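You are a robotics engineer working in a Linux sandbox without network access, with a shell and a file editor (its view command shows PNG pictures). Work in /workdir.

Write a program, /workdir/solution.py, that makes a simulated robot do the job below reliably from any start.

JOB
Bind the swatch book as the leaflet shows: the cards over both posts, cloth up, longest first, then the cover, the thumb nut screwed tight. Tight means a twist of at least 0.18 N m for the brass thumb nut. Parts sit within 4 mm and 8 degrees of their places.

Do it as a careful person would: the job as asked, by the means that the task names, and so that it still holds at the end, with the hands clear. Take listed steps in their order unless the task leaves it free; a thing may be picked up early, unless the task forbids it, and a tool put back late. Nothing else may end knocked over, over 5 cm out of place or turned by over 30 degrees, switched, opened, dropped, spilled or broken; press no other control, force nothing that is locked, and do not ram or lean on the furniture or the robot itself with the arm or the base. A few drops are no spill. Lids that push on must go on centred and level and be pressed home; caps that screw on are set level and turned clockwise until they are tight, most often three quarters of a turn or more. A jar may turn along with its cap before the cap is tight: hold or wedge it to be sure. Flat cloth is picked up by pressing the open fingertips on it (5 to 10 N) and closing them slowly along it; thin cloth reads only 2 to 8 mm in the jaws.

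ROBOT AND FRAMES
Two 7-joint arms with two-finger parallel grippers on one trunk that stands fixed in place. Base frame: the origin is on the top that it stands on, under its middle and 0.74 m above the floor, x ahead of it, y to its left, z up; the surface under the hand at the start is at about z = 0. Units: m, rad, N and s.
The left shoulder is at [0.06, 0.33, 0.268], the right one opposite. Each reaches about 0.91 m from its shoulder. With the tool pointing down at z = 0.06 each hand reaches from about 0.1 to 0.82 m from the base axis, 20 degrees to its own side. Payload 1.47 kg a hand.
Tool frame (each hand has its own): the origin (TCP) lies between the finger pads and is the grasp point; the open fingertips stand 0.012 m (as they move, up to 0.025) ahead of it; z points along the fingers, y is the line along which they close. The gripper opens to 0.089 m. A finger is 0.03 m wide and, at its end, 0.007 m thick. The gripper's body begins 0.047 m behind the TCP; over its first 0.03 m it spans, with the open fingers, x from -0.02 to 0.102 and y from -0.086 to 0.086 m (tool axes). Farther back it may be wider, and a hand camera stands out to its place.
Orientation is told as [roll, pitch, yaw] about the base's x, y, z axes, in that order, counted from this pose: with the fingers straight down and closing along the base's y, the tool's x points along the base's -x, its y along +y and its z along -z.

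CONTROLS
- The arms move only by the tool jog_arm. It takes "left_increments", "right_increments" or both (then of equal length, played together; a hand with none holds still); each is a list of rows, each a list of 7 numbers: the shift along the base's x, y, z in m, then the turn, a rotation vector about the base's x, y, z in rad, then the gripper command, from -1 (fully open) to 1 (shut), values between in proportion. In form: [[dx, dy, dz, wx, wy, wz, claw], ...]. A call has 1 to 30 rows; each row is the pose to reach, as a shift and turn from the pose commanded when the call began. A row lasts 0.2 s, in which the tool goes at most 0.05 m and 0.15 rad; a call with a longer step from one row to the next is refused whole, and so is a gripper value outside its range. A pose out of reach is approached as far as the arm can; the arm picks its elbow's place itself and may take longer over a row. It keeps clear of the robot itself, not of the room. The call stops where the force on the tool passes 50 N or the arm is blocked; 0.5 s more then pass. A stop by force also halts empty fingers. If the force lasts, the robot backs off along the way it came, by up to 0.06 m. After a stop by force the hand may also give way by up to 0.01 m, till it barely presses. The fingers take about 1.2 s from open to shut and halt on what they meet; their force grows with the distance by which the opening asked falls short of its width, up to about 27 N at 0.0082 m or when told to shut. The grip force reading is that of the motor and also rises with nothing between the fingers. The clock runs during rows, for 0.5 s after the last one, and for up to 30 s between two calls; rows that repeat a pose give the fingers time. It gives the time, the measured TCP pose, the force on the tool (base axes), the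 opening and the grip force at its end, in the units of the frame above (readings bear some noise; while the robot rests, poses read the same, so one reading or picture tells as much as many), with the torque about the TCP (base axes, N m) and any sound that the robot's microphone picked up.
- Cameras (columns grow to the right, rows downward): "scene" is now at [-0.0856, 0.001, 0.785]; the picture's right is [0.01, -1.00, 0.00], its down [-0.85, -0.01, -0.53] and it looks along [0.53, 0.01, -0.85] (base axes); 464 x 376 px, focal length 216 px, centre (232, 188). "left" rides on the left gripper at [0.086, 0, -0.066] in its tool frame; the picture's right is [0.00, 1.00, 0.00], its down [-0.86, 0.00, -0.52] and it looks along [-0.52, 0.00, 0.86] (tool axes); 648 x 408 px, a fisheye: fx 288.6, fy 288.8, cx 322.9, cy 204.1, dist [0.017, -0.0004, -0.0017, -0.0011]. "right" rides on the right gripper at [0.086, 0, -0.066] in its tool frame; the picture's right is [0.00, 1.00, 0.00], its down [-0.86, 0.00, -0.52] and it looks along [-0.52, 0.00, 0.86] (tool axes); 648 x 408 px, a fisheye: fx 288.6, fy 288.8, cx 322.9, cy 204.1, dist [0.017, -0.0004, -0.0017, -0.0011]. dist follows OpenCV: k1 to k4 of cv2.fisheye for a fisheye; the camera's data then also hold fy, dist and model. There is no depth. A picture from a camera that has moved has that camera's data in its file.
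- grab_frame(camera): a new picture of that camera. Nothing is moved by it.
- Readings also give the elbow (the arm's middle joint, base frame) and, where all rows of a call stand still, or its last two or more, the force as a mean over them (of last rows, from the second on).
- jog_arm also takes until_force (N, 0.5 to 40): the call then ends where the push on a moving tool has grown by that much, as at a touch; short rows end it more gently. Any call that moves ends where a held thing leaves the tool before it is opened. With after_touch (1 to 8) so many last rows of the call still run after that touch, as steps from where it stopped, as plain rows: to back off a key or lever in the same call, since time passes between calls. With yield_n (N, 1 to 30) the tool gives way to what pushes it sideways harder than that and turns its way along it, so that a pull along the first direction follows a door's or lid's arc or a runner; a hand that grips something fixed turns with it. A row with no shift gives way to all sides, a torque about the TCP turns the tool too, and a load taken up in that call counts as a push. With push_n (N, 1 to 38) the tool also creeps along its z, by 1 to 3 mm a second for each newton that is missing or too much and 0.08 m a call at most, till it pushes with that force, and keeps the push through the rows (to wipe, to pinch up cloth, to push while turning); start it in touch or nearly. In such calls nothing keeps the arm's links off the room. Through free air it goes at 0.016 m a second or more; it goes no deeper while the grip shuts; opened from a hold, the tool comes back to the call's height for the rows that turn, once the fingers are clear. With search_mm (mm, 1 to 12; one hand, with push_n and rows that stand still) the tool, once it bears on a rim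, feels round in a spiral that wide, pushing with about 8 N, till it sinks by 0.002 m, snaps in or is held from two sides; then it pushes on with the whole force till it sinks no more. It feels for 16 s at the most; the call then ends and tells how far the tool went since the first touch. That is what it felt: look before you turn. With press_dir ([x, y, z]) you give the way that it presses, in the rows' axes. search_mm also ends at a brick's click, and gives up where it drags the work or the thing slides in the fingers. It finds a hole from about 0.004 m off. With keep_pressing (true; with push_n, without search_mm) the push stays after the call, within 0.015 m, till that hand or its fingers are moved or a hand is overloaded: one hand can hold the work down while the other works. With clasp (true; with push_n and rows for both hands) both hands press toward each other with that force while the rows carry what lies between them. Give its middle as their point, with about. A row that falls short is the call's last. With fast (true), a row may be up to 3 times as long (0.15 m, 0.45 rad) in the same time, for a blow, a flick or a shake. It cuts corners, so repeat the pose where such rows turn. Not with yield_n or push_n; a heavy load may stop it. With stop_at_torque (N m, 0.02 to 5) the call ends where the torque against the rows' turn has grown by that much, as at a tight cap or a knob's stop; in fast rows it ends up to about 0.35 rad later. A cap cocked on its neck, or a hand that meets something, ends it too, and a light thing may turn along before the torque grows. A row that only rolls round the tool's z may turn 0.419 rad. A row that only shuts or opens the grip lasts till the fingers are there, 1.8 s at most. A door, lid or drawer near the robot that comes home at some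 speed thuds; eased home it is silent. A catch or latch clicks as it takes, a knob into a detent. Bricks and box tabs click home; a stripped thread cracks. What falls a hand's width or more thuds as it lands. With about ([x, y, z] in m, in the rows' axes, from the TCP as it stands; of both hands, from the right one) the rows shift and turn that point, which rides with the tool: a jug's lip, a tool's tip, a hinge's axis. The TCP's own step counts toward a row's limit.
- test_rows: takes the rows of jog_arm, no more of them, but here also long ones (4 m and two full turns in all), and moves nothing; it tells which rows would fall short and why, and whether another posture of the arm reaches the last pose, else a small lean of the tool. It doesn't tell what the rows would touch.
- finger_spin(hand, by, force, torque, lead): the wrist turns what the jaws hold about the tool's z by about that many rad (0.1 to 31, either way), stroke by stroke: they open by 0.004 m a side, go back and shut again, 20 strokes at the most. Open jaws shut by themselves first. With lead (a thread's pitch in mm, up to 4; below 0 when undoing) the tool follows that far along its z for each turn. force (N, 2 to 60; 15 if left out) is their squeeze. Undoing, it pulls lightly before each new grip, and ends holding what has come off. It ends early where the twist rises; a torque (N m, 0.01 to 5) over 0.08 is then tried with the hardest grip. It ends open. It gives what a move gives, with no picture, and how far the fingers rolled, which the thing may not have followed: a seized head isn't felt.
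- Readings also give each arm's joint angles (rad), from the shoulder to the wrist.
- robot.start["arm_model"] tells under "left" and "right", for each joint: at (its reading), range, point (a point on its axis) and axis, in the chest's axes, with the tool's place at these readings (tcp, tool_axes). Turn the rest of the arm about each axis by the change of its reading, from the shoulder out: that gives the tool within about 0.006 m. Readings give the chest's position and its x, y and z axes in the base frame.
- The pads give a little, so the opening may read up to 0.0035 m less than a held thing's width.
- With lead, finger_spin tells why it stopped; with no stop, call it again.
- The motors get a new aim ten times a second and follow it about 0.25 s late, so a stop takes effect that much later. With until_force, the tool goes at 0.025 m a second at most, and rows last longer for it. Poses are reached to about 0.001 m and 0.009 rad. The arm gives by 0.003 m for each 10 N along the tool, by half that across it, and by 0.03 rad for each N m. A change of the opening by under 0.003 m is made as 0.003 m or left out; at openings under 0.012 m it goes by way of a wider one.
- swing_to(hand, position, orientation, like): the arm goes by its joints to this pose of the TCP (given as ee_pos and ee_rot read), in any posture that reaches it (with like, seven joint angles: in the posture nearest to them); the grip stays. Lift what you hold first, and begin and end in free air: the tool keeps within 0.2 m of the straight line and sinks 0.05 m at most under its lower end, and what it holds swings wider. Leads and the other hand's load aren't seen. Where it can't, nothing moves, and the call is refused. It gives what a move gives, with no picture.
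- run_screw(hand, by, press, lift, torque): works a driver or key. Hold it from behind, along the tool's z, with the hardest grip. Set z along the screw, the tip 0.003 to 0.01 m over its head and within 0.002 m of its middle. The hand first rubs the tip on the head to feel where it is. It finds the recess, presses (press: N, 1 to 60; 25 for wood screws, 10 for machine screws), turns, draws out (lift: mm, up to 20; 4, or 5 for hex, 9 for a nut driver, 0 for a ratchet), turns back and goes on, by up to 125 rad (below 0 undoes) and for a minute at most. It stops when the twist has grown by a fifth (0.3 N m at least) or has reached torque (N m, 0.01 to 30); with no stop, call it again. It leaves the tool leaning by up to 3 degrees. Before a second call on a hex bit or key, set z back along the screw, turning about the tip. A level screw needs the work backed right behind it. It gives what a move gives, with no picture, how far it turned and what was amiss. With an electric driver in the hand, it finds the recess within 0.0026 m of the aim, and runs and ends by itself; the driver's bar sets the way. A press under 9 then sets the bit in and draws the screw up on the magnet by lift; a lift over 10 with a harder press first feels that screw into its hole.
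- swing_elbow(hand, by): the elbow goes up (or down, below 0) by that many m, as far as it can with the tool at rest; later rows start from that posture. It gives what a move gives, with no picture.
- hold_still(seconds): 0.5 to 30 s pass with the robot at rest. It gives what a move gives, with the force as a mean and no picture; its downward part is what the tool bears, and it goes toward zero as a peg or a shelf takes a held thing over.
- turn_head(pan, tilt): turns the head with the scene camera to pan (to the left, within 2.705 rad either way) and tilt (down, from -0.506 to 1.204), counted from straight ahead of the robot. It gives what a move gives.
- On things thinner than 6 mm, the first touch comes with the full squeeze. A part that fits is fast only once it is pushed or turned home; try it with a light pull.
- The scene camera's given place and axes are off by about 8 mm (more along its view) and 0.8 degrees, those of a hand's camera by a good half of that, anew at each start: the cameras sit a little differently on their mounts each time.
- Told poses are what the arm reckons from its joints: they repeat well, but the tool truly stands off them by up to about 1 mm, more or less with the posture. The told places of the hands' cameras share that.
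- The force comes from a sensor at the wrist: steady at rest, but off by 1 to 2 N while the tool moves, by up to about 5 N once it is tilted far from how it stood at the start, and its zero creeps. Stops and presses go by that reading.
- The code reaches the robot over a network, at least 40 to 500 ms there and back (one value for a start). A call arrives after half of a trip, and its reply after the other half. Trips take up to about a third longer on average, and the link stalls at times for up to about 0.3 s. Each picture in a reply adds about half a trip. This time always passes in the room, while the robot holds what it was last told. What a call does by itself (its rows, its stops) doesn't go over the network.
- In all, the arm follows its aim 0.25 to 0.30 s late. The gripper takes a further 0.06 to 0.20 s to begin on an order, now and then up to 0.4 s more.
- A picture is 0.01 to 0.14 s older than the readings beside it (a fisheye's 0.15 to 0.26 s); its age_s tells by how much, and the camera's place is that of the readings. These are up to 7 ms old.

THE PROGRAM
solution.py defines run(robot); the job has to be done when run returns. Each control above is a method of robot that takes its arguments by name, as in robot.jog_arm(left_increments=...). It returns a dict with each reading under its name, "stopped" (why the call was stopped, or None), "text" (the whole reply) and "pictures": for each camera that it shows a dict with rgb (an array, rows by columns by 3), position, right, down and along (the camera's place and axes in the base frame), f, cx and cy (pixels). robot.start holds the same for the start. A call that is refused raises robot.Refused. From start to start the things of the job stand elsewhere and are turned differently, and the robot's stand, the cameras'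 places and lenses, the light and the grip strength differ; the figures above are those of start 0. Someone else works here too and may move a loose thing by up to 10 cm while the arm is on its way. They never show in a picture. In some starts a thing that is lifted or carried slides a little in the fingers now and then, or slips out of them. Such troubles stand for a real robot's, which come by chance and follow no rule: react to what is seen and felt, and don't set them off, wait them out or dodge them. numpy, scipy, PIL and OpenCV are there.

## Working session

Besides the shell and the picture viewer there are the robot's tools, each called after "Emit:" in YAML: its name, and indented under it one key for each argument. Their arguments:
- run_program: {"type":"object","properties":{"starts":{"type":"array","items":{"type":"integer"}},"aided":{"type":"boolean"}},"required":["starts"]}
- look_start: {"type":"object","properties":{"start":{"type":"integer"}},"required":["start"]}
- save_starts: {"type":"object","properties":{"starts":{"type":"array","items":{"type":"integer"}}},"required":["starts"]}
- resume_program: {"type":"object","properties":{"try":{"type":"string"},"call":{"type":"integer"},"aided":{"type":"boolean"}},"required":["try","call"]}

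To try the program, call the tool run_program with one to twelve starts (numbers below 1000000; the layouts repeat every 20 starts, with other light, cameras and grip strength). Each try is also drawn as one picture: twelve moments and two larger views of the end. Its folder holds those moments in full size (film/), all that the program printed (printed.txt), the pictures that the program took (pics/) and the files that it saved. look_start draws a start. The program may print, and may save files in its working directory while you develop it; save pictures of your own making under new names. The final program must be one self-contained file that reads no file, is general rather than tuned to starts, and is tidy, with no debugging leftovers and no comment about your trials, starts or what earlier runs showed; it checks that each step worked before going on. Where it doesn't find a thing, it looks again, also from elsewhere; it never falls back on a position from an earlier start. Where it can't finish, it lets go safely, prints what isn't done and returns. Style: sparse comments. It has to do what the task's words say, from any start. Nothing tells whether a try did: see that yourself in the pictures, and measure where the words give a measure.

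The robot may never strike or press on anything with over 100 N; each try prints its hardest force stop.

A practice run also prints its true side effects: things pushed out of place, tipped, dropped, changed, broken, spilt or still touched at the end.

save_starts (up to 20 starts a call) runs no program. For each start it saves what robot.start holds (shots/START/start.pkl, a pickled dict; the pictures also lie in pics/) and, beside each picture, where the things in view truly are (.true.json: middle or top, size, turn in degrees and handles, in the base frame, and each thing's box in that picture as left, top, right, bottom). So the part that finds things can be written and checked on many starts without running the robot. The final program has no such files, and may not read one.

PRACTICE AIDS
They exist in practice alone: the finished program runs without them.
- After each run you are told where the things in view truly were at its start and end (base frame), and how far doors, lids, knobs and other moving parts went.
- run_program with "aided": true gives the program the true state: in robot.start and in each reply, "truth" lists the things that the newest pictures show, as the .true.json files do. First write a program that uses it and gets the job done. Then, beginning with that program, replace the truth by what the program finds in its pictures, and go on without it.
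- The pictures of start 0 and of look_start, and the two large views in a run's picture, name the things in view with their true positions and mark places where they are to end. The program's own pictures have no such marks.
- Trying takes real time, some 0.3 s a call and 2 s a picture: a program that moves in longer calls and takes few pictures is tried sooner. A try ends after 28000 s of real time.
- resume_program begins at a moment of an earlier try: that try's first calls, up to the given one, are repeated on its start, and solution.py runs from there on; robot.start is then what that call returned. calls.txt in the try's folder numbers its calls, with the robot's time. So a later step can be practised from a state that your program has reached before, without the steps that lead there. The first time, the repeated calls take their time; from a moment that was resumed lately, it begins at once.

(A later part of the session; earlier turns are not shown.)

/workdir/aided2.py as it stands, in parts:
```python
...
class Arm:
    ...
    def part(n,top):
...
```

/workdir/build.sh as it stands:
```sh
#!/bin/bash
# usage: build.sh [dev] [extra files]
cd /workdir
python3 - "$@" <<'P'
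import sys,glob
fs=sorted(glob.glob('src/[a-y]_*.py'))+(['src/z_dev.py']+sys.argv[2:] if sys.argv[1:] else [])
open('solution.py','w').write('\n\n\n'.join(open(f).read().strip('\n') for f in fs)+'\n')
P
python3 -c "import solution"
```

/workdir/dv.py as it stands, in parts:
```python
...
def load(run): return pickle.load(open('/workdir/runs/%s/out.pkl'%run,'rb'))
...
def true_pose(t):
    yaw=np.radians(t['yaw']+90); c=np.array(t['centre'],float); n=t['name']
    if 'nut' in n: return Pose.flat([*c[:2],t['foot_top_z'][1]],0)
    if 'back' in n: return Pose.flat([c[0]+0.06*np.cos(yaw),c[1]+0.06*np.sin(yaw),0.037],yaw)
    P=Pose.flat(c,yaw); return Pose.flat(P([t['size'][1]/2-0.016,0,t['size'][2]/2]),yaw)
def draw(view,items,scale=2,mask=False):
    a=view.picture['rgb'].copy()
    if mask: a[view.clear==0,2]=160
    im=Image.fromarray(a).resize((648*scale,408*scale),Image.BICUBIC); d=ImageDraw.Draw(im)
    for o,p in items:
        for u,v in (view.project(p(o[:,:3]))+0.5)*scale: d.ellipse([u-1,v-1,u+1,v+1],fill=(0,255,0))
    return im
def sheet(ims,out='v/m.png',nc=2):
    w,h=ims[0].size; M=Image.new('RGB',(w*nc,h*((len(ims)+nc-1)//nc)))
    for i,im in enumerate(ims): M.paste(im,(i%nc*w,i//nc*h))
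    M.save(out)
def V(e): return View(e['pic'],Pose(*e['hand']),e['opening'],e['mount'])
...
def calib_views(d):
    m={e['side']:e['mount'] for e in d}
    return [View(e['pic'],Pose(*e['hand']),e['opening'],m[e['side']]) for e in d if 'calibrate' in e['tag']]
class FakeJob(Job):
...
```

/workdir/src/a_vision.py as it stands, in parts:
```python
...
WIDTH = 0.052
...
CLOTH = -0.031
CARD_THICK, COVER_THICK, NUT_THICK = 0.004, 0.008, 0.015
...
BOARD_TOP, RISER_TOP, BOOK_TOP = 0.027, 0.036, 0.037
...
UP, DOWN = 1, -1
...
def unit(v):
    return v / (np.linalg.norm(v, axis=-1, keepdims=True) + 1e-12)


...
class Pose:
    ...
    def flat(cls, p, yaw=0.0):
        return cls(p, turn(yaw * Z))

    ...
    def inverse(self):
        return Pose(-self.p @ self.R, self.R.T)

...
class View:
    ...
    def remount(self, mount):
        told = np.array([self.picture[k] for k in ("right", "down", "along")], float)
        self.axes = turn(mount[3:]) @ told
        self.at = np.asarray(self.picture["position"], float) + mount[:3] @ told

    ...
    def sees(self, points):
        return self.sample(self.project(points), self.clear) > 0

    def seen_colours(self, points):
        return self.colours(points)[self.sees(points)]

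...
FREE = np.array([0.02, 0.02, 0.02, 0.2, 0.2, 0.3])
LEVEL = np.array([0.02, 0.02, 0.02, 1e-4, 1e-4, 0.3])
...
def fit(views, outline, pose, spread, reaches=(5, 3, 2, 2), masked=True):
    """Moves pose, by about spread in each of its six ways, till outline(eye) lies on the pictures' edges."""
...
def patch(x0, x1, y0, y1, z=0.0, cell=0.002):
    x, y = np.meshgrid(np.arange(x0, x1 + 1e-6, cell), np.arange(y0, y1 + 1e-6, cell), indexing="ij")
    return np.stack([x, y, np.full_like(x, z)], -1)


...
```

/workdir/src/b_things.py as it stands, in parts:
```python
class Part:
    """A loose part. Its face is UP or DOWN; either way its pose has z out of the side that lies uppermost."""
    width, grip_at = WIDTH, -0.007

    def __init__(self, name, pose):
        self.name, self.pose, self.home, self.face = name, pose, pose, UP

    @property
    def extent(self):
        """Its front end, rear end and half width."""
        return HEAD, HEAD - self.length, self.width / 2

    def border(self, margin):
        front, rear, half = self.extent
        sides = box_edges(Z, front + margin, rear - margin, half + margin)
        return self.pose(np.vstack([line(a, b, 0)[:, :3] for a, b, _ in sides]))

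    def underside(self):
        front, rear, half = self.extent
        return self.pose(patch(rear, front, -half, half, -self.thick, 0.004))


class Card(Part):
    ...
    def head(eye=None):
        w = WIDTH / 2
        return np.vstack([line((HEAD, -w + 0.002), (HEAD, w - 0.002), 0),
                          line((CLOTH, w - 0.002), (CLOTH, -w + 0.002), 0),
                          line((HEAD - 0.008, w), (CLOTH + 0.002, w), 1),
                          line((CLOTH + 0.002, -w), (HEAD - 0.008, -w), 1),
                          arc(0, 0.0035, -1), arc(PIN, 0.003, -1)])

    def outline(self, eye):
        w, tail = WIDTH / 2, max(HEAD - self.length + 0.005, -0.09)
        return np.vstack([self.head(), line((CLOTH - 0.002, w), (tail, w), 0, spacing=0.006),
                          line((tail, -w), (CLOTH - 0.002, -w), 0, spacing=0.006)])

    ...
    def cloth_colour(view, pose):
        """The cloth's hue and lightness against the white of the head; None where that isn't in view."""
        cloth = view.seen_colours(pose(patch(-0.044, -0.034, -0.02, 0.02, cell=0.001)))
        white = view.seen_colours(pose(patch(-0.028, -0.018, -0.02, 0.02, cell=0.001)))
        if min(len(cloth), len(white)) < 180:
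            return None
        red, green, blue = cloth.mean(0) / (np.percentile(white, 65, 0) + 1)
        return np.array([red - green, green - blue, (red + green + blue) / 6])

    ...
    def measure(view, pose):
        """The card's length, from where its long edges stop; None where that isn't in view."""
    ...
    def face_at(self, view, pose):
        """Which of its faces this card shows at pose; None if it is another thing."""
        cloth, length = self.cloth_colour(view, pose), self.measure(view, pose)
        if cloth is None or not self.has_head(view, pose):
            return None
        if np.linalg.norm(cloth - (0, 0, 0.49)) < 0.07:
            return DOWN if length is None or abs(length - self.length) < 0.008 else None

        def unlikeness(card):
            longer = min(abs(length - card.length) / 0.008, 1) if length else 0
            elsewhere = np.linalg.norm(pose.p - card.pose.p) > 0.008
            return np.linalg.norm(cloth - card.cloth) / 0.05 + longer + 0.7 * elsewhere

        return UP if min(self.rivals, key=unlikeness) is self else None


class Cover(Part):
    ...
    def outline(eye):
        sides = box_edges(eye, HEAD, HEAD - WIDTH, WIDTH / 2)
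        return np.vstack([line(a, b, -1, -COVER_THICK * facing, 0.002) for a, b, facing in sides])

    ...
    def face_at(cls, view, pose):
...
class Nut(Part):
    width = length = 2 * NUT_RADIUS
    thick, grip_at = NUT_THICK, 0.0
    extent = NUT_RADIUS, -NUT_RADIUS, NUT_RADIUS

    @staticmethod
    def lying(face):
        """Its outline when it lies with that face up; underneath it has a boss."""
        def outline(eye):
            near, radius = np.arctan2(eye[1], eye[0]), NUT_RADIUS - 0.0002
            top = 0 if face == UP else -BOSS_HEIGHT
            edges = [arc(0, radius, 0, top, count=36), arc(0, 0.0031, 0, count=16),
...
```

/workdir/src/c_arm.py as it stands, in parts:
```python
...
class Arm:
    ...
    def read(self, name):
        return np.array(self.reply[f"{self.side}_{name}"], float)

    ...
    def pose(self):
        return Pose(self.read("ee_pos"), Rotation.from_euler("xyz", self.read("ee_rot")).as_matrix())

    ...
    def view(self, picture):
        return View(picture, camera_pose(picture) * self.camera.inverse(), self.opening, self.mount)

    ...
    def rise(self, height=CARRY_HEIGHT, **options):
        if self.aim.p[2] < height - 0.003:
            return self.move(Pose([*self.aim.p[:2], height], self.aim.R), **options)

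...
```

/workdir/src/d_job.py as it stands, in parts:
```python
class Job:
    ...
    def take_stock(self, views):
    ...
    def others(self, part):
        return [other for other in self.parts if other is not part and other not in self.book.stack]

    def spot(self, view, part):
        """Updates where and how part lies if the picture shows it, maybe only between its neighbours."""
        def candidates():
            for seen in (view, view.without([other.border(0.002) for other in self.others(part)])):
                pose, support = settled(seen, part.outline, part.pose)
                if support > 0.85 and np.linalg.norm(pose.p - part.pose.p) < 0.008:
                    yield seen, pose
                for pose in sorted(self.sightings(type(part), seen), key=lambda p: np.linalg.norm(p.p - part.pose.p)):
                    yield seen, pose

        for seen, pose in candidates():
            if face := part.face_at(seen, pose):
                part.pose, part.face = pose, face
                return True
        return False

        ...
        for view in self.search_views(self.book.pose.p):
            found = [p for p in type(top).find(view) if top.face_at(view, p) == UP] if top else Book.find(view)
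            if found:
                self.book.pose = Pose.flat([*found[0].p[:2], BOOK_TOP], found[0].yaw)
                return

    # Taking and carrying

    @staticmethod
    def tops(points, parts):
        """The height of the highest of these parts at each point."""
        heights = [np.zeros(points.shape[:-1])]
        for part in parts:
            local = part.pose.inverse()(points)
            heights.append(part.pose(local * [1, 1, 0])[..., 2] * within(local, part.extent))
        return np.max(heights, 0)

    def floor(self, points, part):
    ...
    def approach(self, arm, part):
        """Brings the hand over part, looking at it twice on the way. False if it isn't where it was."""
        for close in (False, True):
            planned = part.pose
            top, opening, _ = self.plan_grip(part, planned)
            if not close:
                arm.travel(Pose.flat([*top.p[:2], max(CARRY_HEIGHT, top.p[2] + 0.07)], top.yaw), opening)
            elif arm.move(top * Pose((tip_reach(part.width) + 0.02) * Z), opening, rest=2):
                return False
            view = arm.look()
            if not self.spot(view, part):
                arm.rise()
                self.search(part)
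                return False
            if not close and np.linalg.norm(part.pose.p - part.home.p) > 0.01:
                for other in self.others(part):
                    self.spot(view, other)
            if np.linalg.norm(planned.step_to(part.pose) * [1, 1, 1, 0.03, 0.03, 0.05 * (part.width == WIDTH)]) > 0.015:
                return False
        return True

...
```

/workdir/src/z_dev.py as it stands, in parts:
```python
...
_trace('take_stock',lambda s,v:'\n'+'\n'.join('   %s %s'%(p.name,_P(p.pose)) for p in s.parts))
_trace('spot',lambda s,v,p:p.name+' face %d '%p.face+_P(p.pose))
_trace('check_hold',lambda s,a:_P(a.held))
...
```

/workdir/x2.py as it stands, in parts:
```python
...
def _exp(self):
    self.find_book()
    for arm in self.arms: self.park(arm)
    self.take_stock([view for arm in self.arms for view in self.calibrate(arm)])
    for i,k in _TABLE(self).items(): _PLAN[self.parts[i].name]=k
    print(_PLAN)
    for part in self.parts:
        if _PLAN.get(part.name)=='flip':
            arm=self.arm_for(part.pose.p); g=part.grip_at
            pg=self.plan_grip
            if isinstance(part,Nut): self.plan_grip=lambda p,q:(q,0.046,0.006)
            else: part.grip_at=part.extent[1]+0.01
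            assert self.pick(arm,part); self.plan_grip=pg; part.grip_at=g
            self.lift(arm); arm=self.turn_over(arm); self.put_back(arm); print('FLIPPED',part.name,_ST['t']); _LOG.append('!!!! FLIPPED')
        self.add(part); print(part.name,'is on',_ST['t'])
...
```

```bash
cd /workdir && grep -n '##\|!!!!' runs/016_start3/log.txt | cut -c1-190 | sed -n '101,$p' | grep -v 'spot -> .* the \(117\|106\|96\|85\|74\|66\|cover\|thumb\)' | head -70; sed -n '186,226p' runs/016_start3/log.txt | grep -v '##' | cut -c1-220
```

```text
326:214 ## check_hold -> True [106.5    0.33 -12.63]|[-0.32  0.03  0.28] (best 0.62 of 86)
334:221 ## turn_over ->   (best 0.62 of 86)
336:222 ## check_hold -> True [ 73.     0.06 -14.09]|[-0.1  -0.54  0.04] (best 0.80 of 1)
342:227 ## put_back -> None  (best 0.00 of 0)
347:231 ## measure_posts -> True left [440.75  -8.99  37.  ]|[-0.   -0.    0.02] sup 0.86 (best 0.86 of 1)
350:233 ## spot -> True the 132 mm card face 1 [486.31 253.88  39.23]|[-0.    0.    0.06] (best 1.00 of 2)
353:235 ## spot -> True the 132 mm card face -1 [486.11 253.86  39.99]|[-0.    0.    0.11] (best 1.00 of 2)
358:239 ## check_hold -> True [105.5    0.49 -11.16]|[-0.36 -0.26  0.08] (best 0.98 of 1)
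359:239 ## pick -> True  (best 0.98 of 1)
362:241 ## check_hold -> True [105.34   0.57 -11.1 ]|[-0.57 -0.2   0.11] (best 0.98 of 1)
368:246 ## check_hold -> True [105.67   0.59 -11.27]|[-0.69 -0.23  0.15] (best 0.76 of 31)
376:253 ## turn_over ->   (best 0.76 of 31)
378:254 ## check_hold -> True [ 71.71  -0.59 -15.04]|[-0.14 -0.9  -0.21] (best 0.54 of 86)
384:259 ## put_back -> None  (best 0.00 of 0)
388:262 ## spot -> True the 132 mm card face 1 [391.79  85.19  39.7 ]|[ 0.    0.   -0.12] (best 1.00 of 35)
399:264 ## spot -> True the 132 mm card face 1 [391.88  85.56  39.77]|[0.   0.   0.03] (best 1.00 of 16)
404:268 ## check_hold -> True [  7.02   0.3  -11.78]|[-0.34 -0.17  0.03] (best 0.65 of 86)
405:268 ## pick -> True  (best 0.65 of 86)
408:270 ## check_hold -> True [  6.81   0.33 -11.67]|[-0.3  -0.2   0.07] (best 0.56 of 86)
411:272 ## check_hold -> True [  9.02   0.22 -13.33]|[-0.31  1.09  0.05] (best 0.69 of 86)
420:280 ## lower -> True [ 0.18 -0.25 16.72]|[0.14 0.18 0.27] (best 0.00 of 0)
422:281 ## check_hold -> True [  9.56   0.22 -13.36]|[-0.3   1.04  0.  ] (best 0.60 of 86)
429:287 ## on_top -> None the 132 mm card (best 0.76 of 1)
434:291 ## measure_posts -> True left [439.8   -8.68  37.  ]|[-0.   -0.   -0.15] sup 0.85 (best 0.85 of 1)
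437:293 ## spot -> True the 132 mm card face 1 [439.6   -8.86  49.12]|[0.   0.   0.18] (best 1.00 of 18)
448:295 ## spot -> False the 132 mm card face 1 [439.6   -8.86  49.12]|[0.   0.   0.18] (best 1.00 of 12)
452:298 ## spot -> False the 132 mm card face 1 [439.6   -8.86  49.12]|[0.   0.   0.18] (best 1.00 of 41)
455:300 ## spot -> False the 132 mm card face 1 [439.6   -8.86  49.12]|[0.   0.   0.18] (best 1.00 of 29)
458:302 ## spot -> True the 132 mm card face -1 [439.6   -9.07  48.51]|[-0.    0.    0.23] (best 1.00 of 64)
459:302 ## search -> None  (best 1.00 of 64)
460:302 ## pick -> False  (best 1.00 of 64)
463:304 ## spot -> False the 132 mm card face -1 [439.6   -9.07  48.51]|[-0.    0.    0.23] (best 1.00 of 16)
466:306 ## spot -> False the 132 mm card face -1 [439.6   -9.07  48.51]|[-0.    0.    0.23] (best 1.00 of 51)
469:308 ## spot -> False the 132 mm card face -1 [439.6   -9.07  48.51]|[-0.    0.    0.23] (best 1.00 of 29)
472:310 ## spot -> True the 132 mm card face -1 [439.69  -9.27  48.33]|[-0.    0.   -0.16] (best 1.00 of 41)
473:310 ## search -> None  (best 1.00 of 41)
474:310 ## pick -> False  (best 1.00 of 41)
477:312 ## spot -> False the 132 mm card face -1 [439.69  -9.27  48.33]|[-0.    0.   -0.16] (best 1.00 of 18)
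480:314 ## spot -> False the 132 mm card face -1 [439.69  -9.27  48.33]|[-0.    0.   -0.16] (best 1.00 of 59)
483:316 ## spot -> False the 132 mm card face -1 [439.69  -9.27  48.33]|[-0.    0.   -0.16] (best 1.00 of 28)
486:318 ## spot -> False the 132 mm card face -1 [439.69  -9.27  48.33]|[-0.    0.   -0.16] (best 1.00 of 67)
490:321 ## spot -> True the 132 mm card face -1 [439.8  -10.69  48.69]|[ 0.    0.   -0.06] (best 1.00 of 41)
491:321 ## search -> None  (best 1.00 of 41)
492:321 ## pick -> False  (best 1.00 of 41)
497:325 ## measure_posts -> True right [439.97 -10.05  37.  ]|[ 0.   -0.   -0.08] sup 0.88 (best 0.88 of 1)
500:327 ## spot -> False the 132 mm card face -1 [439.8  -10.69  48.69]|[ 0.    0.   -0.06] (best 1.00 of 18)
503:329 ## spot -> True the 132 mm card face 1 [439.11 -10.16  49.38]|[-0.    0.    0.04] (best 0.86 of 3)
504:329 ## search -> None  (best 0.86 of 3)
505:329 ## pick -> False  (best 0.86 of 3)
508:331 ## spot -> True the 132 mm card face 1 [439.35 -10.08  48.73]|[ 0.    0.   -0.08] (best 1.00 of 17)
519:333 ## spot -> False the 132 mm card face 1 [439.35 -10.08  48.73]|[ 0.    0.   -0.08] (best 1.00 of 9)
523:336 ## spot -> True the 132 mm card face 1 [439.47 -10.49  49.41]|[0. 0. 0.] (best 0.85 of 2)
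524:336 ## search -> None  (best 0.85 of 2)
525:336 ## pick -> False  (best 0.85 of 2)
528:338 ## spot -> True the 132 mm card face 1 [439.32  -9.89  48.79]|[ 0.    0.   -0.03] (best 1.00 of 15)
539:340 ## spot -> False the 132 mm card face 1 [439.32  -9.89  48.79]|[ 0.    0.   -0.03] (best 1.00 of 8)
543:343 ## spot -> False the 132 mm card face 1 [439.32  -9.89  48.79]|[ 0.    0.   -0.03] (best 1.00 of 90)
546:345 ## spot -> False the 132 mm card face 1 [439.32  -9.89  48.79]|[ 0.    0.   -0.03] (best 1.00 of 31)
550:348 ## spot -> True the 132 mm card face -1 [439.58  -9.08  49.33]|[ 0.   -0.    0.16] (best 1.00 of 46)
551:348 ## search -> None  (best 1.00 of 46)
552:348 ## pick -> False  (best 1.00 of 46)
557:352 ## measure_posts -> True left [439.84  -9.06  37.  ]|[-0.   -0.   -0.01] sup 0.89 (best 0.89 of 1)
560:354 ## spot -> False the 132 mm card face -1 [439.58  -9.08  49.33]|[ 0.   -0.    0.16] (best 1.00 of 17)
563:356 ## spot -> False the 132 mm card face -1 [439.58  -9.08  49.33]|[ 0.   -0.    0.16] (best 1.00 of 51)
566:358 ## spot -> False the 132 mm card face -1 [439.58  -9.08  49.33]|[ 0.   -0.    0.16] (best 1.00 of 41)
569:360 ## spot -> True the 132 mm card face -1 [439.61  -8.95  49.4 ]|[ 0.   -0.    0.17] (best 1.00 of 66)
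570:360 ## search -> None  (best 1.00 of 66)
571:360 ## pick -> False  (best 1.00 of 66)
574:362 ## spot -> False the 132 mm card face -1 [439.61  -8.95  49.4 ]|[ 0.   -0.    0.17] (best 1.00 of 19)
577:364 ## spot -> False the 132 mm card face -1 [439.61  -8.95  49.4 ]|[ 0.   -0.    0.17] (best 1.00 of 54)
125 248.3 pick<add<_exp r [462.8 -99.3  74.6] rot[0.005, -0.005, 0.002] F[-0.2, -0.3, 0.0] T[0.06, -0.03, 0.01] op69.5 ['until_force'] ]
126 250.0 pick<add<_exp r [462.7 -98.9  55.5] rot[0.005, -0.005, 0.002] F[-0.1, -0.5, 0.0] T[0.08, -0.02, 0.01] op69.5 ['until_force'] ]
127 250.9 pick<add<_exp r [462.4 -99.1  59.2] rot[0.005, -0.005, 0.002] F[-0.1, -0.6, 0.1] T[0.12, -0.01, 0.01] op69.5 [] ]
128 252.8 grip<pick<add r [ 463.  -100.3   60.6] rot[0.002, -0.005, 0.002] F[-1.0, -3.3, 2.9] T[-0.09, 0.01, 0.01] op46.8 [] ]
129 254.9 let_go<pick<add r [ 463.  -100.3   60.7] rot[0.002, -0.005, 0.002] F[0.0, -0.3, 0.0] T[0.06, 0.0, 0.0] op70.6 [] ]
130 256.4 rise<travel<_travel2 r [462.5 -99.1 140.1] rot[0.003, -0.005, 0.002] F[0.0, -0.2, -0.2] T[0.06, 0.0, 0.0] op70.6 [] ]
131 257.6 travel<_travel2<approach r [462.6 -99.3 140. ] rot[0.002, -0.005, 0.002] F[-0.1, -0.6, -0.2] T[0.1, -0.01, 0.0] op70.6 [] ]
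132   pic 45 approach<pick<add drift [-0.24  0.04 -0.27]
133 280.4 approach<pick<add r [ 462.2 -100.    84.7] rot[0.002, -0.003, -0.014] F[-0.3, -0.6, 0.3] T[0.09, -0.03, -0.01] op70.6 [] ]
134   pic 46 approach<pick<add drift [-0.21 -0.02  0.16]
135 281.9 pick<add<_exp r [461.8 -99.7  74.7] rot[0.002, -0.003, -0.014] F[-0.1, -0.5, 0.0] T[0.09, -0.01, 0.0] op70.6 ['until_force'] ]
136 283.6 pick<add<_exp r [ 462.1 -100.3   56.1] rot[0.002, -0.003, -0.014] F[-0.1, -0.4, 0.2] T[0.06, 0.0, 0.0] op70.6 ['until_force'] ]
137 284.5 pick<add<_exp r [ 461.7 -100.    59.5] rot[0.002, -0.003, -0.016] F[-0.2, -0.9, 0.0] T[0.14, -0.03, 0.0] op70.6 [] ]
138 286.4 grip<pick<add r [ 461.6 -100.5   60.6] rot[0.0, -0.003, -0.014] F[-0.3, -0.6, 0.1] T[0.08, -0.04, 0.0] op50.8 [] ]
139   pic 47 check_hold<pick<add drift [ 0.17 -0.11 -0.08]
140 291.2 rise<lift<add r [ 462.  -100.   139.9] rot[0.0, -0.003, -0.014] F[0.0, -0.3, -0.2] T[0.05, -0.01, 0.01] op50.8 [] ]
141   pic 48 check_hold<add<_exp drift [-0.12  0.09  0.13]
142   pic 49 check_hold<add<_exp drift [-0.12  0.11  0.12]
143 300.0 travel<_travel2<put_back r [ 479.  -191.2  140. ] rot[-0.007, -0.115, 0.005] F[-0.3, -0.1, -0.1] T[0.03, -0.04, -0.01] op50.8 [] ]
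144 301.5 put_back<add<_exp r [ 478.8 -190.4   70.7] rot[-0.007, -0.114, 0.005] F[-0.4, -0.4, -0.2] T[0.07, -0.06, 0.01] op50.8 [] ]
145 303.4 put_back<add<_exp r [ 479.5 -191.7   55.5] rot[-0.008, -0.114, 0.005] F[-0.1, -0.5, 1.0] T[0.04, 0.01, 0.01] op50.0 ['until_force'] stopped in row 5 (right hand): the force on the tool changed by as muc] / stop
146 305.0 let_go<put_back<add r [ 479.6 -190.7   55.4] rot[-0.008, -0.114, 0.005] F[0.0, -0.6, -0.1] T[0.1, 0.0, 0.01] op63.7 [] ]
147 306.3 rise<put_back<add r [ 479.  -191.2  139.5] rot[-0.007, -0.114, 0.005] F[0.3, -0.3, -0.2] T[0.06, 0.04, 0.0] op63.7 [] ]
```

```bash
cd /workdir && grep -n ' pic ' runs/016_start3/log.txt | awk -F'[ :]+' '{printf "%s:%s:%s ",$2,$4,substr($5,1,9)}' | cut -c1-2500; cat > t24.py <<'E'
from dv import *
d=load(sys.argv[1]); ims=[]
for i in map(int,sys.argv[2:]):
    e=d[i]; v=V(e); it=[]
    if e['held'] is not None:
        P=v.hand*Pose(*e['held']); c=Card(P,0.13,None) if 'card' in e['part'] else Cover('',P) if 'cover' in e['part'] else Nut('',P)
        it=[(c.outline(P.inverse()(v.at)),P)]
    ims.append(draw(v,it,1))
sheet(ims,nc=3)
E
python3 t24.py 016_start3 23 47 48 66 67 78
```

```text
4:0:calibrate 6:1:calibrate 8:2:calibrate 10:3:calibrate 12:4:calibrate 14:5:calibrate 18:6:calibrate 20:7:calibrate 22:8:calibrate 24:9:calibrate 26:10:calibrate 28:11:calibrate 32:12:look_at_b 34:13:look_at_b 36:14:approach< 38:15:approach< 42:16:check_hol 44:17:check_hol 52:18:look_at_b 54:19:look_at_b 56:20:look_at_b 58:21:look_at_b 60:22:approach< 62:23:approach< 64:24:approach< 68:25:check_hol 70:26:check_hol 72:27:check_hol 81:28:check_hol 85:29:look_at_b 87:30:look_at_b 90:31:look_at_b 92:32:look_at_b 94:33:approach< 96:34:approach< 100:35:check_hol 102:36:check_hol 110:37:look_at_b 112:38:look_at_b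 114:39:look_at_b 116:40:look_at_b 118:41:approach< 120:42:search_vi 122:43:approach< 124:44:approach< 132:45:approach< 134:46:approach< 139:47:check_hol 141:48:check_hol 142:49:check_hol 149:50:approach< 151:51:approach< 155:52:check_hol 157:53:check_hol 159:54:check_hol 166:55:check_hol 170:56:look_at_b 172:57:look_at_b 175:58:approach< 177:59:approach< 181:60:check_hol 187:61:check_hol 201:62:approach< 203:63:approach< 207:64:check_hol 209:65:check_hol 214:66:check_hol 222:67:check_hol 229:68:look_at_b 231:69:look_at_b 233:70:approach< 235:71:approach< 239:72:check_hol 241:73:check_hol 246:74:check_hol 254:75:check_hol 262:76:approach< 264:77:approach< 268:78:check_hol 270:79:check_hol 272:80:check_hol 281:81:check_hol 285:82:look_at_b 287:83:look_at_b 289:84:look_at_b 291:85:look_at_b 293:86:approach< 295:87:approach< 298:88:search_vi 300:89:search_vi 302:90:search_vi 304:91:approach< 306:92:search_vi 308:93:search_vi 310:94:search_vi 312:95:approach< 314:96:search_vi 316:97:search_vi 318:98:search_vi 321:99:search_vi 323:100:look_at_b 325:101:look_at_b 327:102:approach< 329:103:search_vi 331:104:approach< 333:105:approach< 336:106:search_vi 338:107:approach< 340:108:approach< 343:109:search_vi 345:110:search_vi 348:111:search_vi 350:112:look_at_b 352:113:look_at_b 354:114:approach< 356:115:search_vi 358:116:search_vi 360:117:search_vi 362:118:approach< 364:119:search_vi 366:120:search_vi 368:121:search_vi 371:122:search_vi 373:123:look_at_b 375:124:look_at_b 377:125:approach< 379:126:search_vi 381:127:search_vi 384:128:search_vi 387:129:search_vi 389:130:approach< 391:131:search_vi 393:132:search_vi 396:133:search_vi 399:134:search_vi 401:135:approach< 403:136:search_vi 405:137:search_vi 408:138:search_vi 410:139:look_at_b 412:140:look_at_b 414:141:approach< 416:142:search_vi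 418:143:search_vi 420:144:search_vi 423:145:search_vi 425:146:look_at_b 42
```

View /workdir/v/m.png

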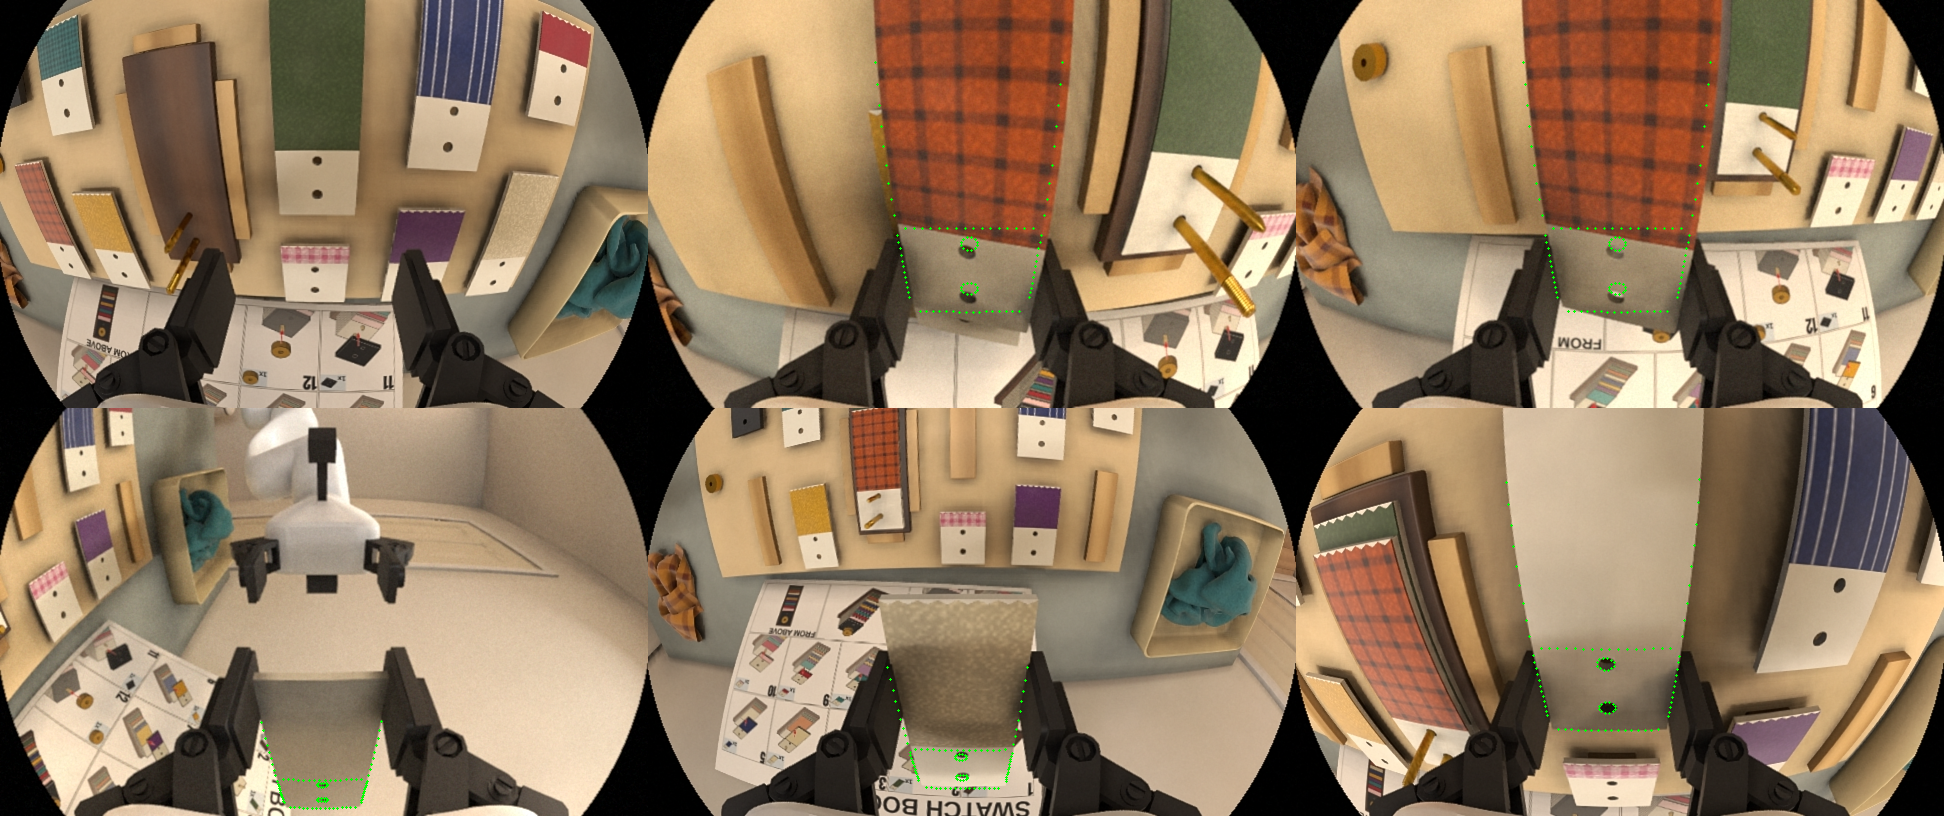

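```bash
cd /workdir && cat > t25.py <<'E'
from dv import *
def step(v,P):
    a,b=(v.seen_colours(P(np.vstack([patch(x,x+0.003,y,y+0.016,cell=0.001) for y in (-0.022,0.006)]))) for x in (CLOTH-0.0055,CLOTH+0.0025))
    if min(len(a),len(b))<50: return None
    return np.log((a.mean(0)+1)/(b.mean(0)+1))
for run in sys.argv[1:]:
    d=load(run); m={x['side']:x['mount'] for x in d}; res={}
    for i,e in enumerate(d):
        v=V(e); v.remount(m[e['side']])
        for n,t in e['truth'].items():
            if not ('cream' in n or 'pink' in n) : continue
            down=t.get('tilt',0)>90
            if e['part']: continue
            t=dict(t)
            if down: t['yaw']+=180
            P=true_pose(t)
            if v.sees(P(Card.head()[:,:3])).mean()<0.8 or unit(v.at-P.p)[2]<0.6: continue
            P,s=fit([v],Card.head,P,LEVEL)
            if s<0.65: continue
            st=step(v,P); cc=Card.cloth_colour(v,P)
            if st is None or cc is None: continue
            res.setdefault((n[:5],down),[]).append([st.mean(),st[0]-st[2],st[0]-st[1],*cc])
    for k,r in res.items():
        r=np.array(r); print(run,k,len(r),'min',r.min(0),'max',r.max(0))
E
python3 t25.py 016_start3 014_start3 013_start0 013_start2 013_start10 012_start1 013_start4 013_start11
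```

```text
016_start3 ('cream', False) 8 min [-0.23  0.11  0.03  0.02  0.06  0.38] max [-0.04  0.18  0.06  0.05  0.1   0.51]
016_start3 ('pink ', False) 83 min [-0.32  0.11  0.24  0.19 -0.12  0.35] max [-0.21  0.19  0.32  0.25 -0.08  0.41]
016_start3 ('cream', True) 71 min [-0.03 -0.07 -0.03 -0.06 -0.09  0.47] max [0.18 0.02 0.01 0.02 0.02 0.68]
014_start3 ('cream', False) 9 min [-0.23  0.11  0.03  0.03  0.06  0.38] max [-0.15  0.17  0.05  0.05  0.1   0.43]
014_start3 ('pink ', False) 13 min [-0.31  0.12  0.23  0.19 -0.11  0.36] max [-0.23  0.15  0.29  0.22 -0.09  0.4 ]
014_start3 ('pink ', True) 7 min [-0.01 -0.01 -0.   -0.01 -0.01  0.48] max [0.01 0.01 0.01 0.01 0.01 0.51]
013_start0 ('cream', False) 16 min [-0.86 -0.49 -0.07 -0.03 -0.2   0.21] max [-0.01  1.27  0.27  0.2   0.43  0.52]
013_start0 ('pink ', False) 51 min [-0.29  0.09  0.24  0.2  -0.18  0.37] max [-0.15  0.23  0.34  0.28 -0.03  0.45]
013_start2 ('cream', False) 10 min [-0.86 -0.51 -0.09 -0.04 -0.21  0.21] max [0.06 0.2  0.11 0.1  0.1  0.57]
013_start2 ('pink ', False) 52 min [-0.31  0.08  0.25  0.2  -0.2   0.35] max [-0.05  0.23  0.35  0.29 -0.08  0.5 ]
013_start10 ('cream', False) 21 min [-0.93 -0.69 -0.58 -0.22 -0.24  0.2 ] max [-0.07  1.25  0.42  0.19  0.43  0.48]
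013_start10 ('pink ', False) 88 min [-0.33  0.12  0.24  0.2  -0.12  0.34] max [-0.22  0.17  0.31  0.23 -0.07  0.41]
012_start1 ('cream', False) 17 min [-0.89 -0.52 -0.09 -0.03 -0.21  0.2 ] max [-0.12  1.27  0.27  0.21  0.43  0.45]
012_start1 ('pink ', False) 63 min [-0.32  0.08  0.26  0.2  -0.18  0.36] max [-0.1   0.16  0.32  0.26 -0.09  0.47]
013_start4 ('cream', False) 16 min [-0.86 -0.5  -0.09 -0.03 -0.21  0.21] max [0.02 1.23 0.25 0.19 0.44 0.54]
013_start4 ('pink ', False) 49 min [-0.31  0.06  0.25  0.21 -0.2   0.36] max [-0.06  0.16  0.31  0.25 -0.08  0.48]
013_start11 ('cream', False) 18 min [-0.93 -0.66 -0.57 -0.19 -0.2   0.2 ] max [-0.04  1.21  0.25  0.19  0.42  0.5 ]
013_start11 ('pink ', False) 51 min [-0.31  0.12  0.23  0.19 -0.11  0.35] max [-0.22  0.16  0.31  0.23 -0.08  0.41]
```

```bash
cd /workdir && cat > t25.py <<'E'
from dv import *
def step(v,P):
    cloth,white=(v.seen_colours(P(np.vstack([patch(x,x+0.004,y,y+0.016,cell=0.001) for y in (-0.022,0.006)]))) for x in (CLOTH-0.0065,CLOTH+0.0025))
    if min(len(cloth),len(white))<80: return None
    r,g,b=np.log((cloth.mean(0)+8)/(white.mean(0)+8))
    return np.array([r-g,g-b,(r+g+b)/12])
res={}
for run in sys.argv[1:]:
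    d=load(run); m={x['side']:x['mount'] for x in d}
    for i,e in enumerate(d):
        if e['part']: continue
        v=V(e); v.remount(m[e['side']]); T=e['truth']
        for n,t in T.items():
            if 'card' not in n: continue
            if any(u is not t and ('card' in k or 'cover' in k) and abs(u['centre'][1]-t['centre'][1])<0.03 and abs(u['centre'][0]-t['centre'][0])<0.075 and u['centre'][2]>t['centre'][2]+0.001 for k,u in T.items()): continue
            down=t.get('tilt',0)>90; t=dict(t)
            if down: t['yaw']+=180
            P=true_pose(t)
            if v.sees(P(Card.head()[:,:3])).mean()<0.8 or unit(v.at-P.p)[2]<0.6: continue
            P,s=fit([v],Card.head,P,LEVEL)
            if s<0.7: continue
            st=step(v,P)
            if st is not None: res.setdefault('down' if down else n[:5],[]).append(st)
ref={k:np.median(r,0) for k,r in res.items()}; ref['down']=np.zeros(3)
for k,r in res.items():
    r=np.array(r); own=np.linalg.norm(r-ref[k],axis=1); oth=np.min([np.linalg.norm(r-x,axis=1) for j,x in ref.items() if j!=k],0)
    print(k,len(r),ref[k],'own p50/95/max',np.percentile(own,[50,95,100]),'margin min/p2',np.percentile(oth-own,[0,2]),'wrong',(oth<own).sum())
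E
python3 t25.py 016_start3 014_start3 013_start0 013_start2 013_start10 012_start1 013_start4 013_start11
```

```text
green 185 [-0.14  0.21 -0.23] own p50/95/max [0.03 0.1  0.13] margin min/p2 [0.05 0.09] wrong 0
cream 65 [ 0.04  0.09 -0.04] own p50/95/max [0.02 0.06 0.07] margin min/p2 [0.   0.01] wrong 0
blue  189 [-0.06 -0.34 -0.19] own p50/95/max [0.05 0.12 0.18] margin min/p2 [0.07 0.15] wrong 0
yello 315 [ 0.23  0.78 -0.14] own p50/95/max [0.07 0.19 0.31] margin min/p2 [0.1 0.2] wrong 0
purpl 233 [ 0.32 -0.44 -0.2 ] own p50/95/max [0.05 0.14 0.17] margin min/p2 [0.05 0.08] wrong 0
teal  181 [-0.5  -0.1  -0.22] own p50/95/max [0.05 0.18 0.24] margin min/p2 [0.07 0.1 ] wrong 0
red s 162 [ 0.92 -0.18 -0.24] own p50/95/max [0.05 0.28 0.34] margin min/p2 [-0.02  0.04] wrong 1
pink  450 [ 0.29 -0.14 -0.07] own p50/95/max [0.02 0.05 0.09] margin min/p2 [0.19 0.23] wrong 0
orang 154 [ 0.51  0.2  -0.21] own p50/95/max [0.07 0.15 0.19] margin min/p2 [0.1  0.15] wrong 0
down 68 [0. 0. 0.] own p50/95/max [0.01 0.04 0.07] margin min/p2 [0.08 0.08] wrong 0
```

```bash
cd /workdir && python3 - <<'E'
s=open('t25.py').read()
s=s.replace("r,g,b=np.log((cloth.mean(0)+8)/(white.mean(0)+8))\n    return np.array([r-g,g-b,(r+g+b)/12])","r,g,b=cloth.mean(0)/(white.mean(0)+1)\n    return np.array([r-g,g-b,(r+g+b)/12])")
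s=s.replace("ref['down']=np.zeros(3)","ref['down']=np.array([0,0,0.25])")
s+="\nfor k in ('cream','down'):\n    r=np.array(res[k]); print(k,r.min(0),r.max(0),np.percentile(r[:,0]+r[:,1],[0,5,50,95,100])*100)\n"
open('t25.py','w').write(s)
E
python3 t25.py 016_start3 014_start3 013_start0 013_start2 013_start10 012_start1 013_start4 013_start11
```

```text
green 185 [-0.06  0.09  0.09] own p50/95/max [0.01 0.04 0.04] margin min/p2 [0.08 0.08] wrong 0
cream 65 [0.04 0.08 0.21] own p50/95/max [0.02 0.05 0.07] margin min/p2 [0.02 0.02] wrong 0
blue  189 [-0.02 -0.17  0.11] own p50/95/max [0.02 0.05 0.08] margin min/p2 [0.05 0.08] wrong 0
yello 315 [0.18 0.38 0.15] own p50/95/max [0.03 0.07 0.13] margin min/p2 [0.12 0.17] wrong 0
purpl 233 [ 0.14 -0.2   0.11] own p50/95/max [0.02 0.05 0.12] margin min/p2 [0.05 0.06] wrong 0
teal  181 [-0.19 -0.05  0.1 ] own p50/95/max [0.01 0.05 0.07] margin min/p2 [0.07 0.09] wrong 0
red s 162 [ 0.41 -0.05  0.1 ] own p50/95/max [0.02 0.07 0.1 ] margin min/p2 [0.03 0.07] wrong 0
pink  450 [ 0.23 -0.1   0.19] own p50/95/max [0.01 0.04 0.11] margin min/p2 [0.07 0.09] wrong 0
orang 154 [0.26 0.08 0.11] own p50/95/max [0.02 0.06 0.08] margin min/p2 [0.09 0.1 ] wrong 0
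down 68 [0.   0.   0.25] own p50/95/max [0.01 0.05 0.08] margin min/p2 [0.07 0.07] wrong 0
cream [0.02 0.06 0.19] [0.1  0.1  0.27] [ 8.27  9.6  12.26 14.8  17.45]
down [-0.04 -0.05  0.24] [0.01 0.01 0.3 ] [-9.04 -4.75 -1.09  1.48  1.86]
```

```bash
cd /workdir && python3 - <<'E'
p='src/b_things.py'; s=open(p).read()
a=s.index("        cloth = view.seen_colours(pose(patch(-0.044")
b=s.index("    @staticmethod\n    def measure(")
s=s[:a]+'''        cloth, white = (view.seen_colours(pose(np.vstack([patch(x, x + 0.004, y, y + 0.016, cell=0.001)
                                                          for y in (-0.022, 0.006)])))
                        for x in (CLOTH - 0.0065, CLOTH + 0.0025))
        if min(len(cloth), len(white)) < 80:
            return None
        red, green, blue = cloth.mean(0) / (white.mean(0) + 1)
        return np.array([red - green, green - blue, (red + green + blue) / 12])

'''+s[b:]
s=s.replace("        if np.linalg.norm(cloth - (0, 0, 0.49)) < 0.07:\n","        if cloth[2] > 0.19 and cloth[0] < 0.05 and cloth[0] + cloth[1] < 0.05:\n")
s=s.replace('''        self.name, self.pose, self.home, self.face = name, pose, pose, UP
''','''        self.name, self.pose, self.face = name, pose, UP
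        self.home = Pose.flat([*pose.p[:2], self.stands_on + self.thick], pose.yaw)
''')
s=s.replace("    width, grip_at = WIDTH, -0.007\n","    width, grip_at, stands_on = WIDTH, -0.007, RISER_TOP\n")
s=s.replace("    thick, grip_at = NUT_THICK, 0.0\n","    thick, grip_at, stands_on = NUT_THICK, 0.0, BOARD_TOP\n")
open(p,'w').write(s)
p='src/d_job.py'; s=open(p).read()
s=s.replace("def spot(self, view, part):","def spot(self, view, part, faces=(UP, DOWN)):")
s=s.replace("            if face := part.face_at(seen, pose):\n","            if (face := part.face_at(seen, pose)) in faces:\n")
s=s.replace('''            if not self.spot(view, part):
                arm.rise()
''','''            if not (self.spot(view, part) or close and fit([view], part.outline, planned, FREE)[1] > 0.7):
                arm.rise()
''')
s=s.replace('''                for other in self.others(part):
                    self.spot(view, other)
''','''                for other in self.others(part):
                    if abs(other.pose.p[1] - part.pose.p[1]) < 0.13:
                        self.spot(view, other, [other.face])
''')
open(p,'w').write(s)
p='src/z_dev.py'; s=open(p).read()
s=s.replace("lambda s,v,p:p.name+' face","lambda s,v,p,*f:p.name+' face")
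open(p,'w').write(s)
E
cat > t26.py <<'E'
from dv import *
d=load('016_start3'); j=FakeJob(d); j.take_stock(calib_views(d)); p=j.parts[2]
for i in (58,59,62,63,70,71,76,77,86,87):
    e=d[i]; t=dict(e['truth']['cream swatch card']); dn=t.get('tilt',0)>90; t['yaw']+=180*dn; p.pose=true_pose(t); v=V(e)
    print(i,dn,j.spot(v,p),p.face,Card.measure(v,p.pose),Card.cloth_colour(v,p.pose))
E
python3 t26.py
```

```text
58 False True 1 0.133 [0.03 0.08 0.2 ]
59 False True 1 0.134 [0.03 0.06 0.21]
62 True True -1 None [-0.01 -0.01  0.27]
63 True True -1 0.133 [0.01 0.   0.24]
70 False True 1 None [0.03 0.09 0.21]
71 False True 1 None [0.03 0.08 0.24]
76 True True -1 None [-0.01 -0.02  0.27]
77 True True -1 None [-0.01 -0.03  0.27]
86 True True -1 None [-0.01 -0.04  0.29]
87 True False -1 None [-0.04 -0.03  0.3 ]
```

```bash
cd /workdir && cat > x3.py <<'E'
def _TABLE(job):
    job.todo=[job.parts[i] for i in (0,1,2,3,9,10)]; job.screw=lambda a,n:True
    return {0:1.0,1:0.8,2:'flip',3:0.5,9:'flip',10:'flip'}
E
sed -i "s/    for part in self.parts:\$/    for part in getattr(self,'todo',self.parts):/" x2.py && ./build.sh dev x2.py x3.py
```

```text
(no output)
```

Emit:
run_program:
  starts: [6]
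  aided: true

```text
start 6: the program ran to its end; ended at 946 s after 510 calls; force stops 0; side effects: none; picture: runs/017_start6/film.png
truly, at the start (base frame, m): green swatch card middle [0.332, 0.135, 0.038], turned -90.0 degrees; orange swatch card middle [0.434, -0.14, 0.038], turned -90.0 degrees; cream swatch card middle [0.439, 0.305, 0.038], turned -90.0 degrees; blue swatch card middle [0.315, 0.22, 0.038], turned -90.0 degrees; yellow swatch card middle [0.45, -0.055, 0.038], turned -90.0 degrees; purple swatch card middle [0.455, 0.22, 0.038], turned -90.0 degrees; teal swatch card middle [0.299, -0.055, 0.038], turned -90.0 degrees; red swatch card middle [0.293, 0.305, 0.038], turned -90.0 degrees; pink swatch card middle [0.472, 0.135, 0.038], turned -90.0 degrees; black book cover middle [0.282, -0.14, 0.04], turned -90.0 degrees; brass thumb nut middle [0.36, -0.225, 0.035], turned -90.0 degrees; swatch book back middle [0.38, 0.04, 0.061], turned -90.0 degrees; swatch work board middle [0.38, 0.04, 0.018], turned -90.0 degrees; swatch book leaflet middle [0.632, 0.016, 0.133], turned -88.0 degrees; teal t-shirt middle [0.527, 0.554, 0.036], its own corners (two of the hem, then the upper outer ends) [[0.519, 0.572, 0.025], [0.513, 0.552, 0.005], [0.588, 0.535, 0.005], [0.423, 0.53, 0.012]], the middle of its top edge [0.524, 0.492, 0.005], 19% lying open; sample basket middle [0.52, 0.55, 0.03], turned -90.0 degrees
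truly, at the end (base frame, m): green swatch card middle [0.38, 0.04, 0.039], turned -90.0 degrees; orange swatch card middle [0.386, 0.04, 0.043], turned -90.0 degrees; cream swatch card middle [0.391, 0.04, 0.047], turned -90.0 degrees; blue swatch card middle [0.396, 0.04, 0.051], turned -90.0 degrees; yellow swatch card middle [0.45, -0.055, 0.038], turned -90.0 degrees; purple swatch card middle [0.455, 0.22, 0.038], turned -90.0 degrees; teal swatch card middle [0.299, -0.055, 0.038], turned -90.0 degrees; red swatch card middle [0.293, 0.305, 0.038], turned -90.0 degrees; pink swatch card middle [0.472, 0.135, 0.038], turned -90.0 degrees; black book cover middle [0.43, 0.04, 0.057], turned -90.0 degrees; brass thumb nut middle [0.44, 0.04, 0.094], turned -91.0 degrees; teal t-shirt middle [0.527, 0.554, 0.036], its own corners (two of the hem, then the upper outer ends) [[0.519, 0.572, 0.025], [0.513, 0.552, 0.005], [0.588, 0.535, 0.005], [0.423, 0.53, 0.012]], the middle of its top edge [0.524, 0.492, 0.005], 19% lying open; sample basket middle [0.52, 0.55, 0.03], turned -90.0 degrees; checked neckerchief middle [0.542, -0.468, 0.021], its own corners [[0.514, -0.506, 0.001], [0.441, -0.419, 0.004], [0.515, -0.406, 0.025], [0.67, -0.557, 0.001]], 26% lying open; swatch book back middle [0.38, 0.04, 0.061], turned -90.0 degrees; swatch work board middle [0.38, 0.04, 0.018], turned -90.0 degrees
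{'the 151 mm card': 1.0, 'the 139 mm card': 0.8, 'the 131 mm card': 'flip', 'the 118 mm card': 0.5, 'the cover': 'flip', 'the thumb nut': 'flip'}
DROP the 151 mm card [0.43 0.04 0.13] 126.8
the 151 mm card is on 338.4
DROP the 139 mm card [0.44 0.   0.14] 364.8
the 139 mm card is on 452.8
FLIPPED the 131 mm card 510.2
the 131 mm card is on 618.3
DROP the 118 mm card [0.39 0.13 0.14] 635.7
the 118 mm card is on 694.3
FLIPPED the cover 753.2
the cover is on 858.7
FLIPPED the thumb nut 913.7
the thumb nut is on 941.1
```

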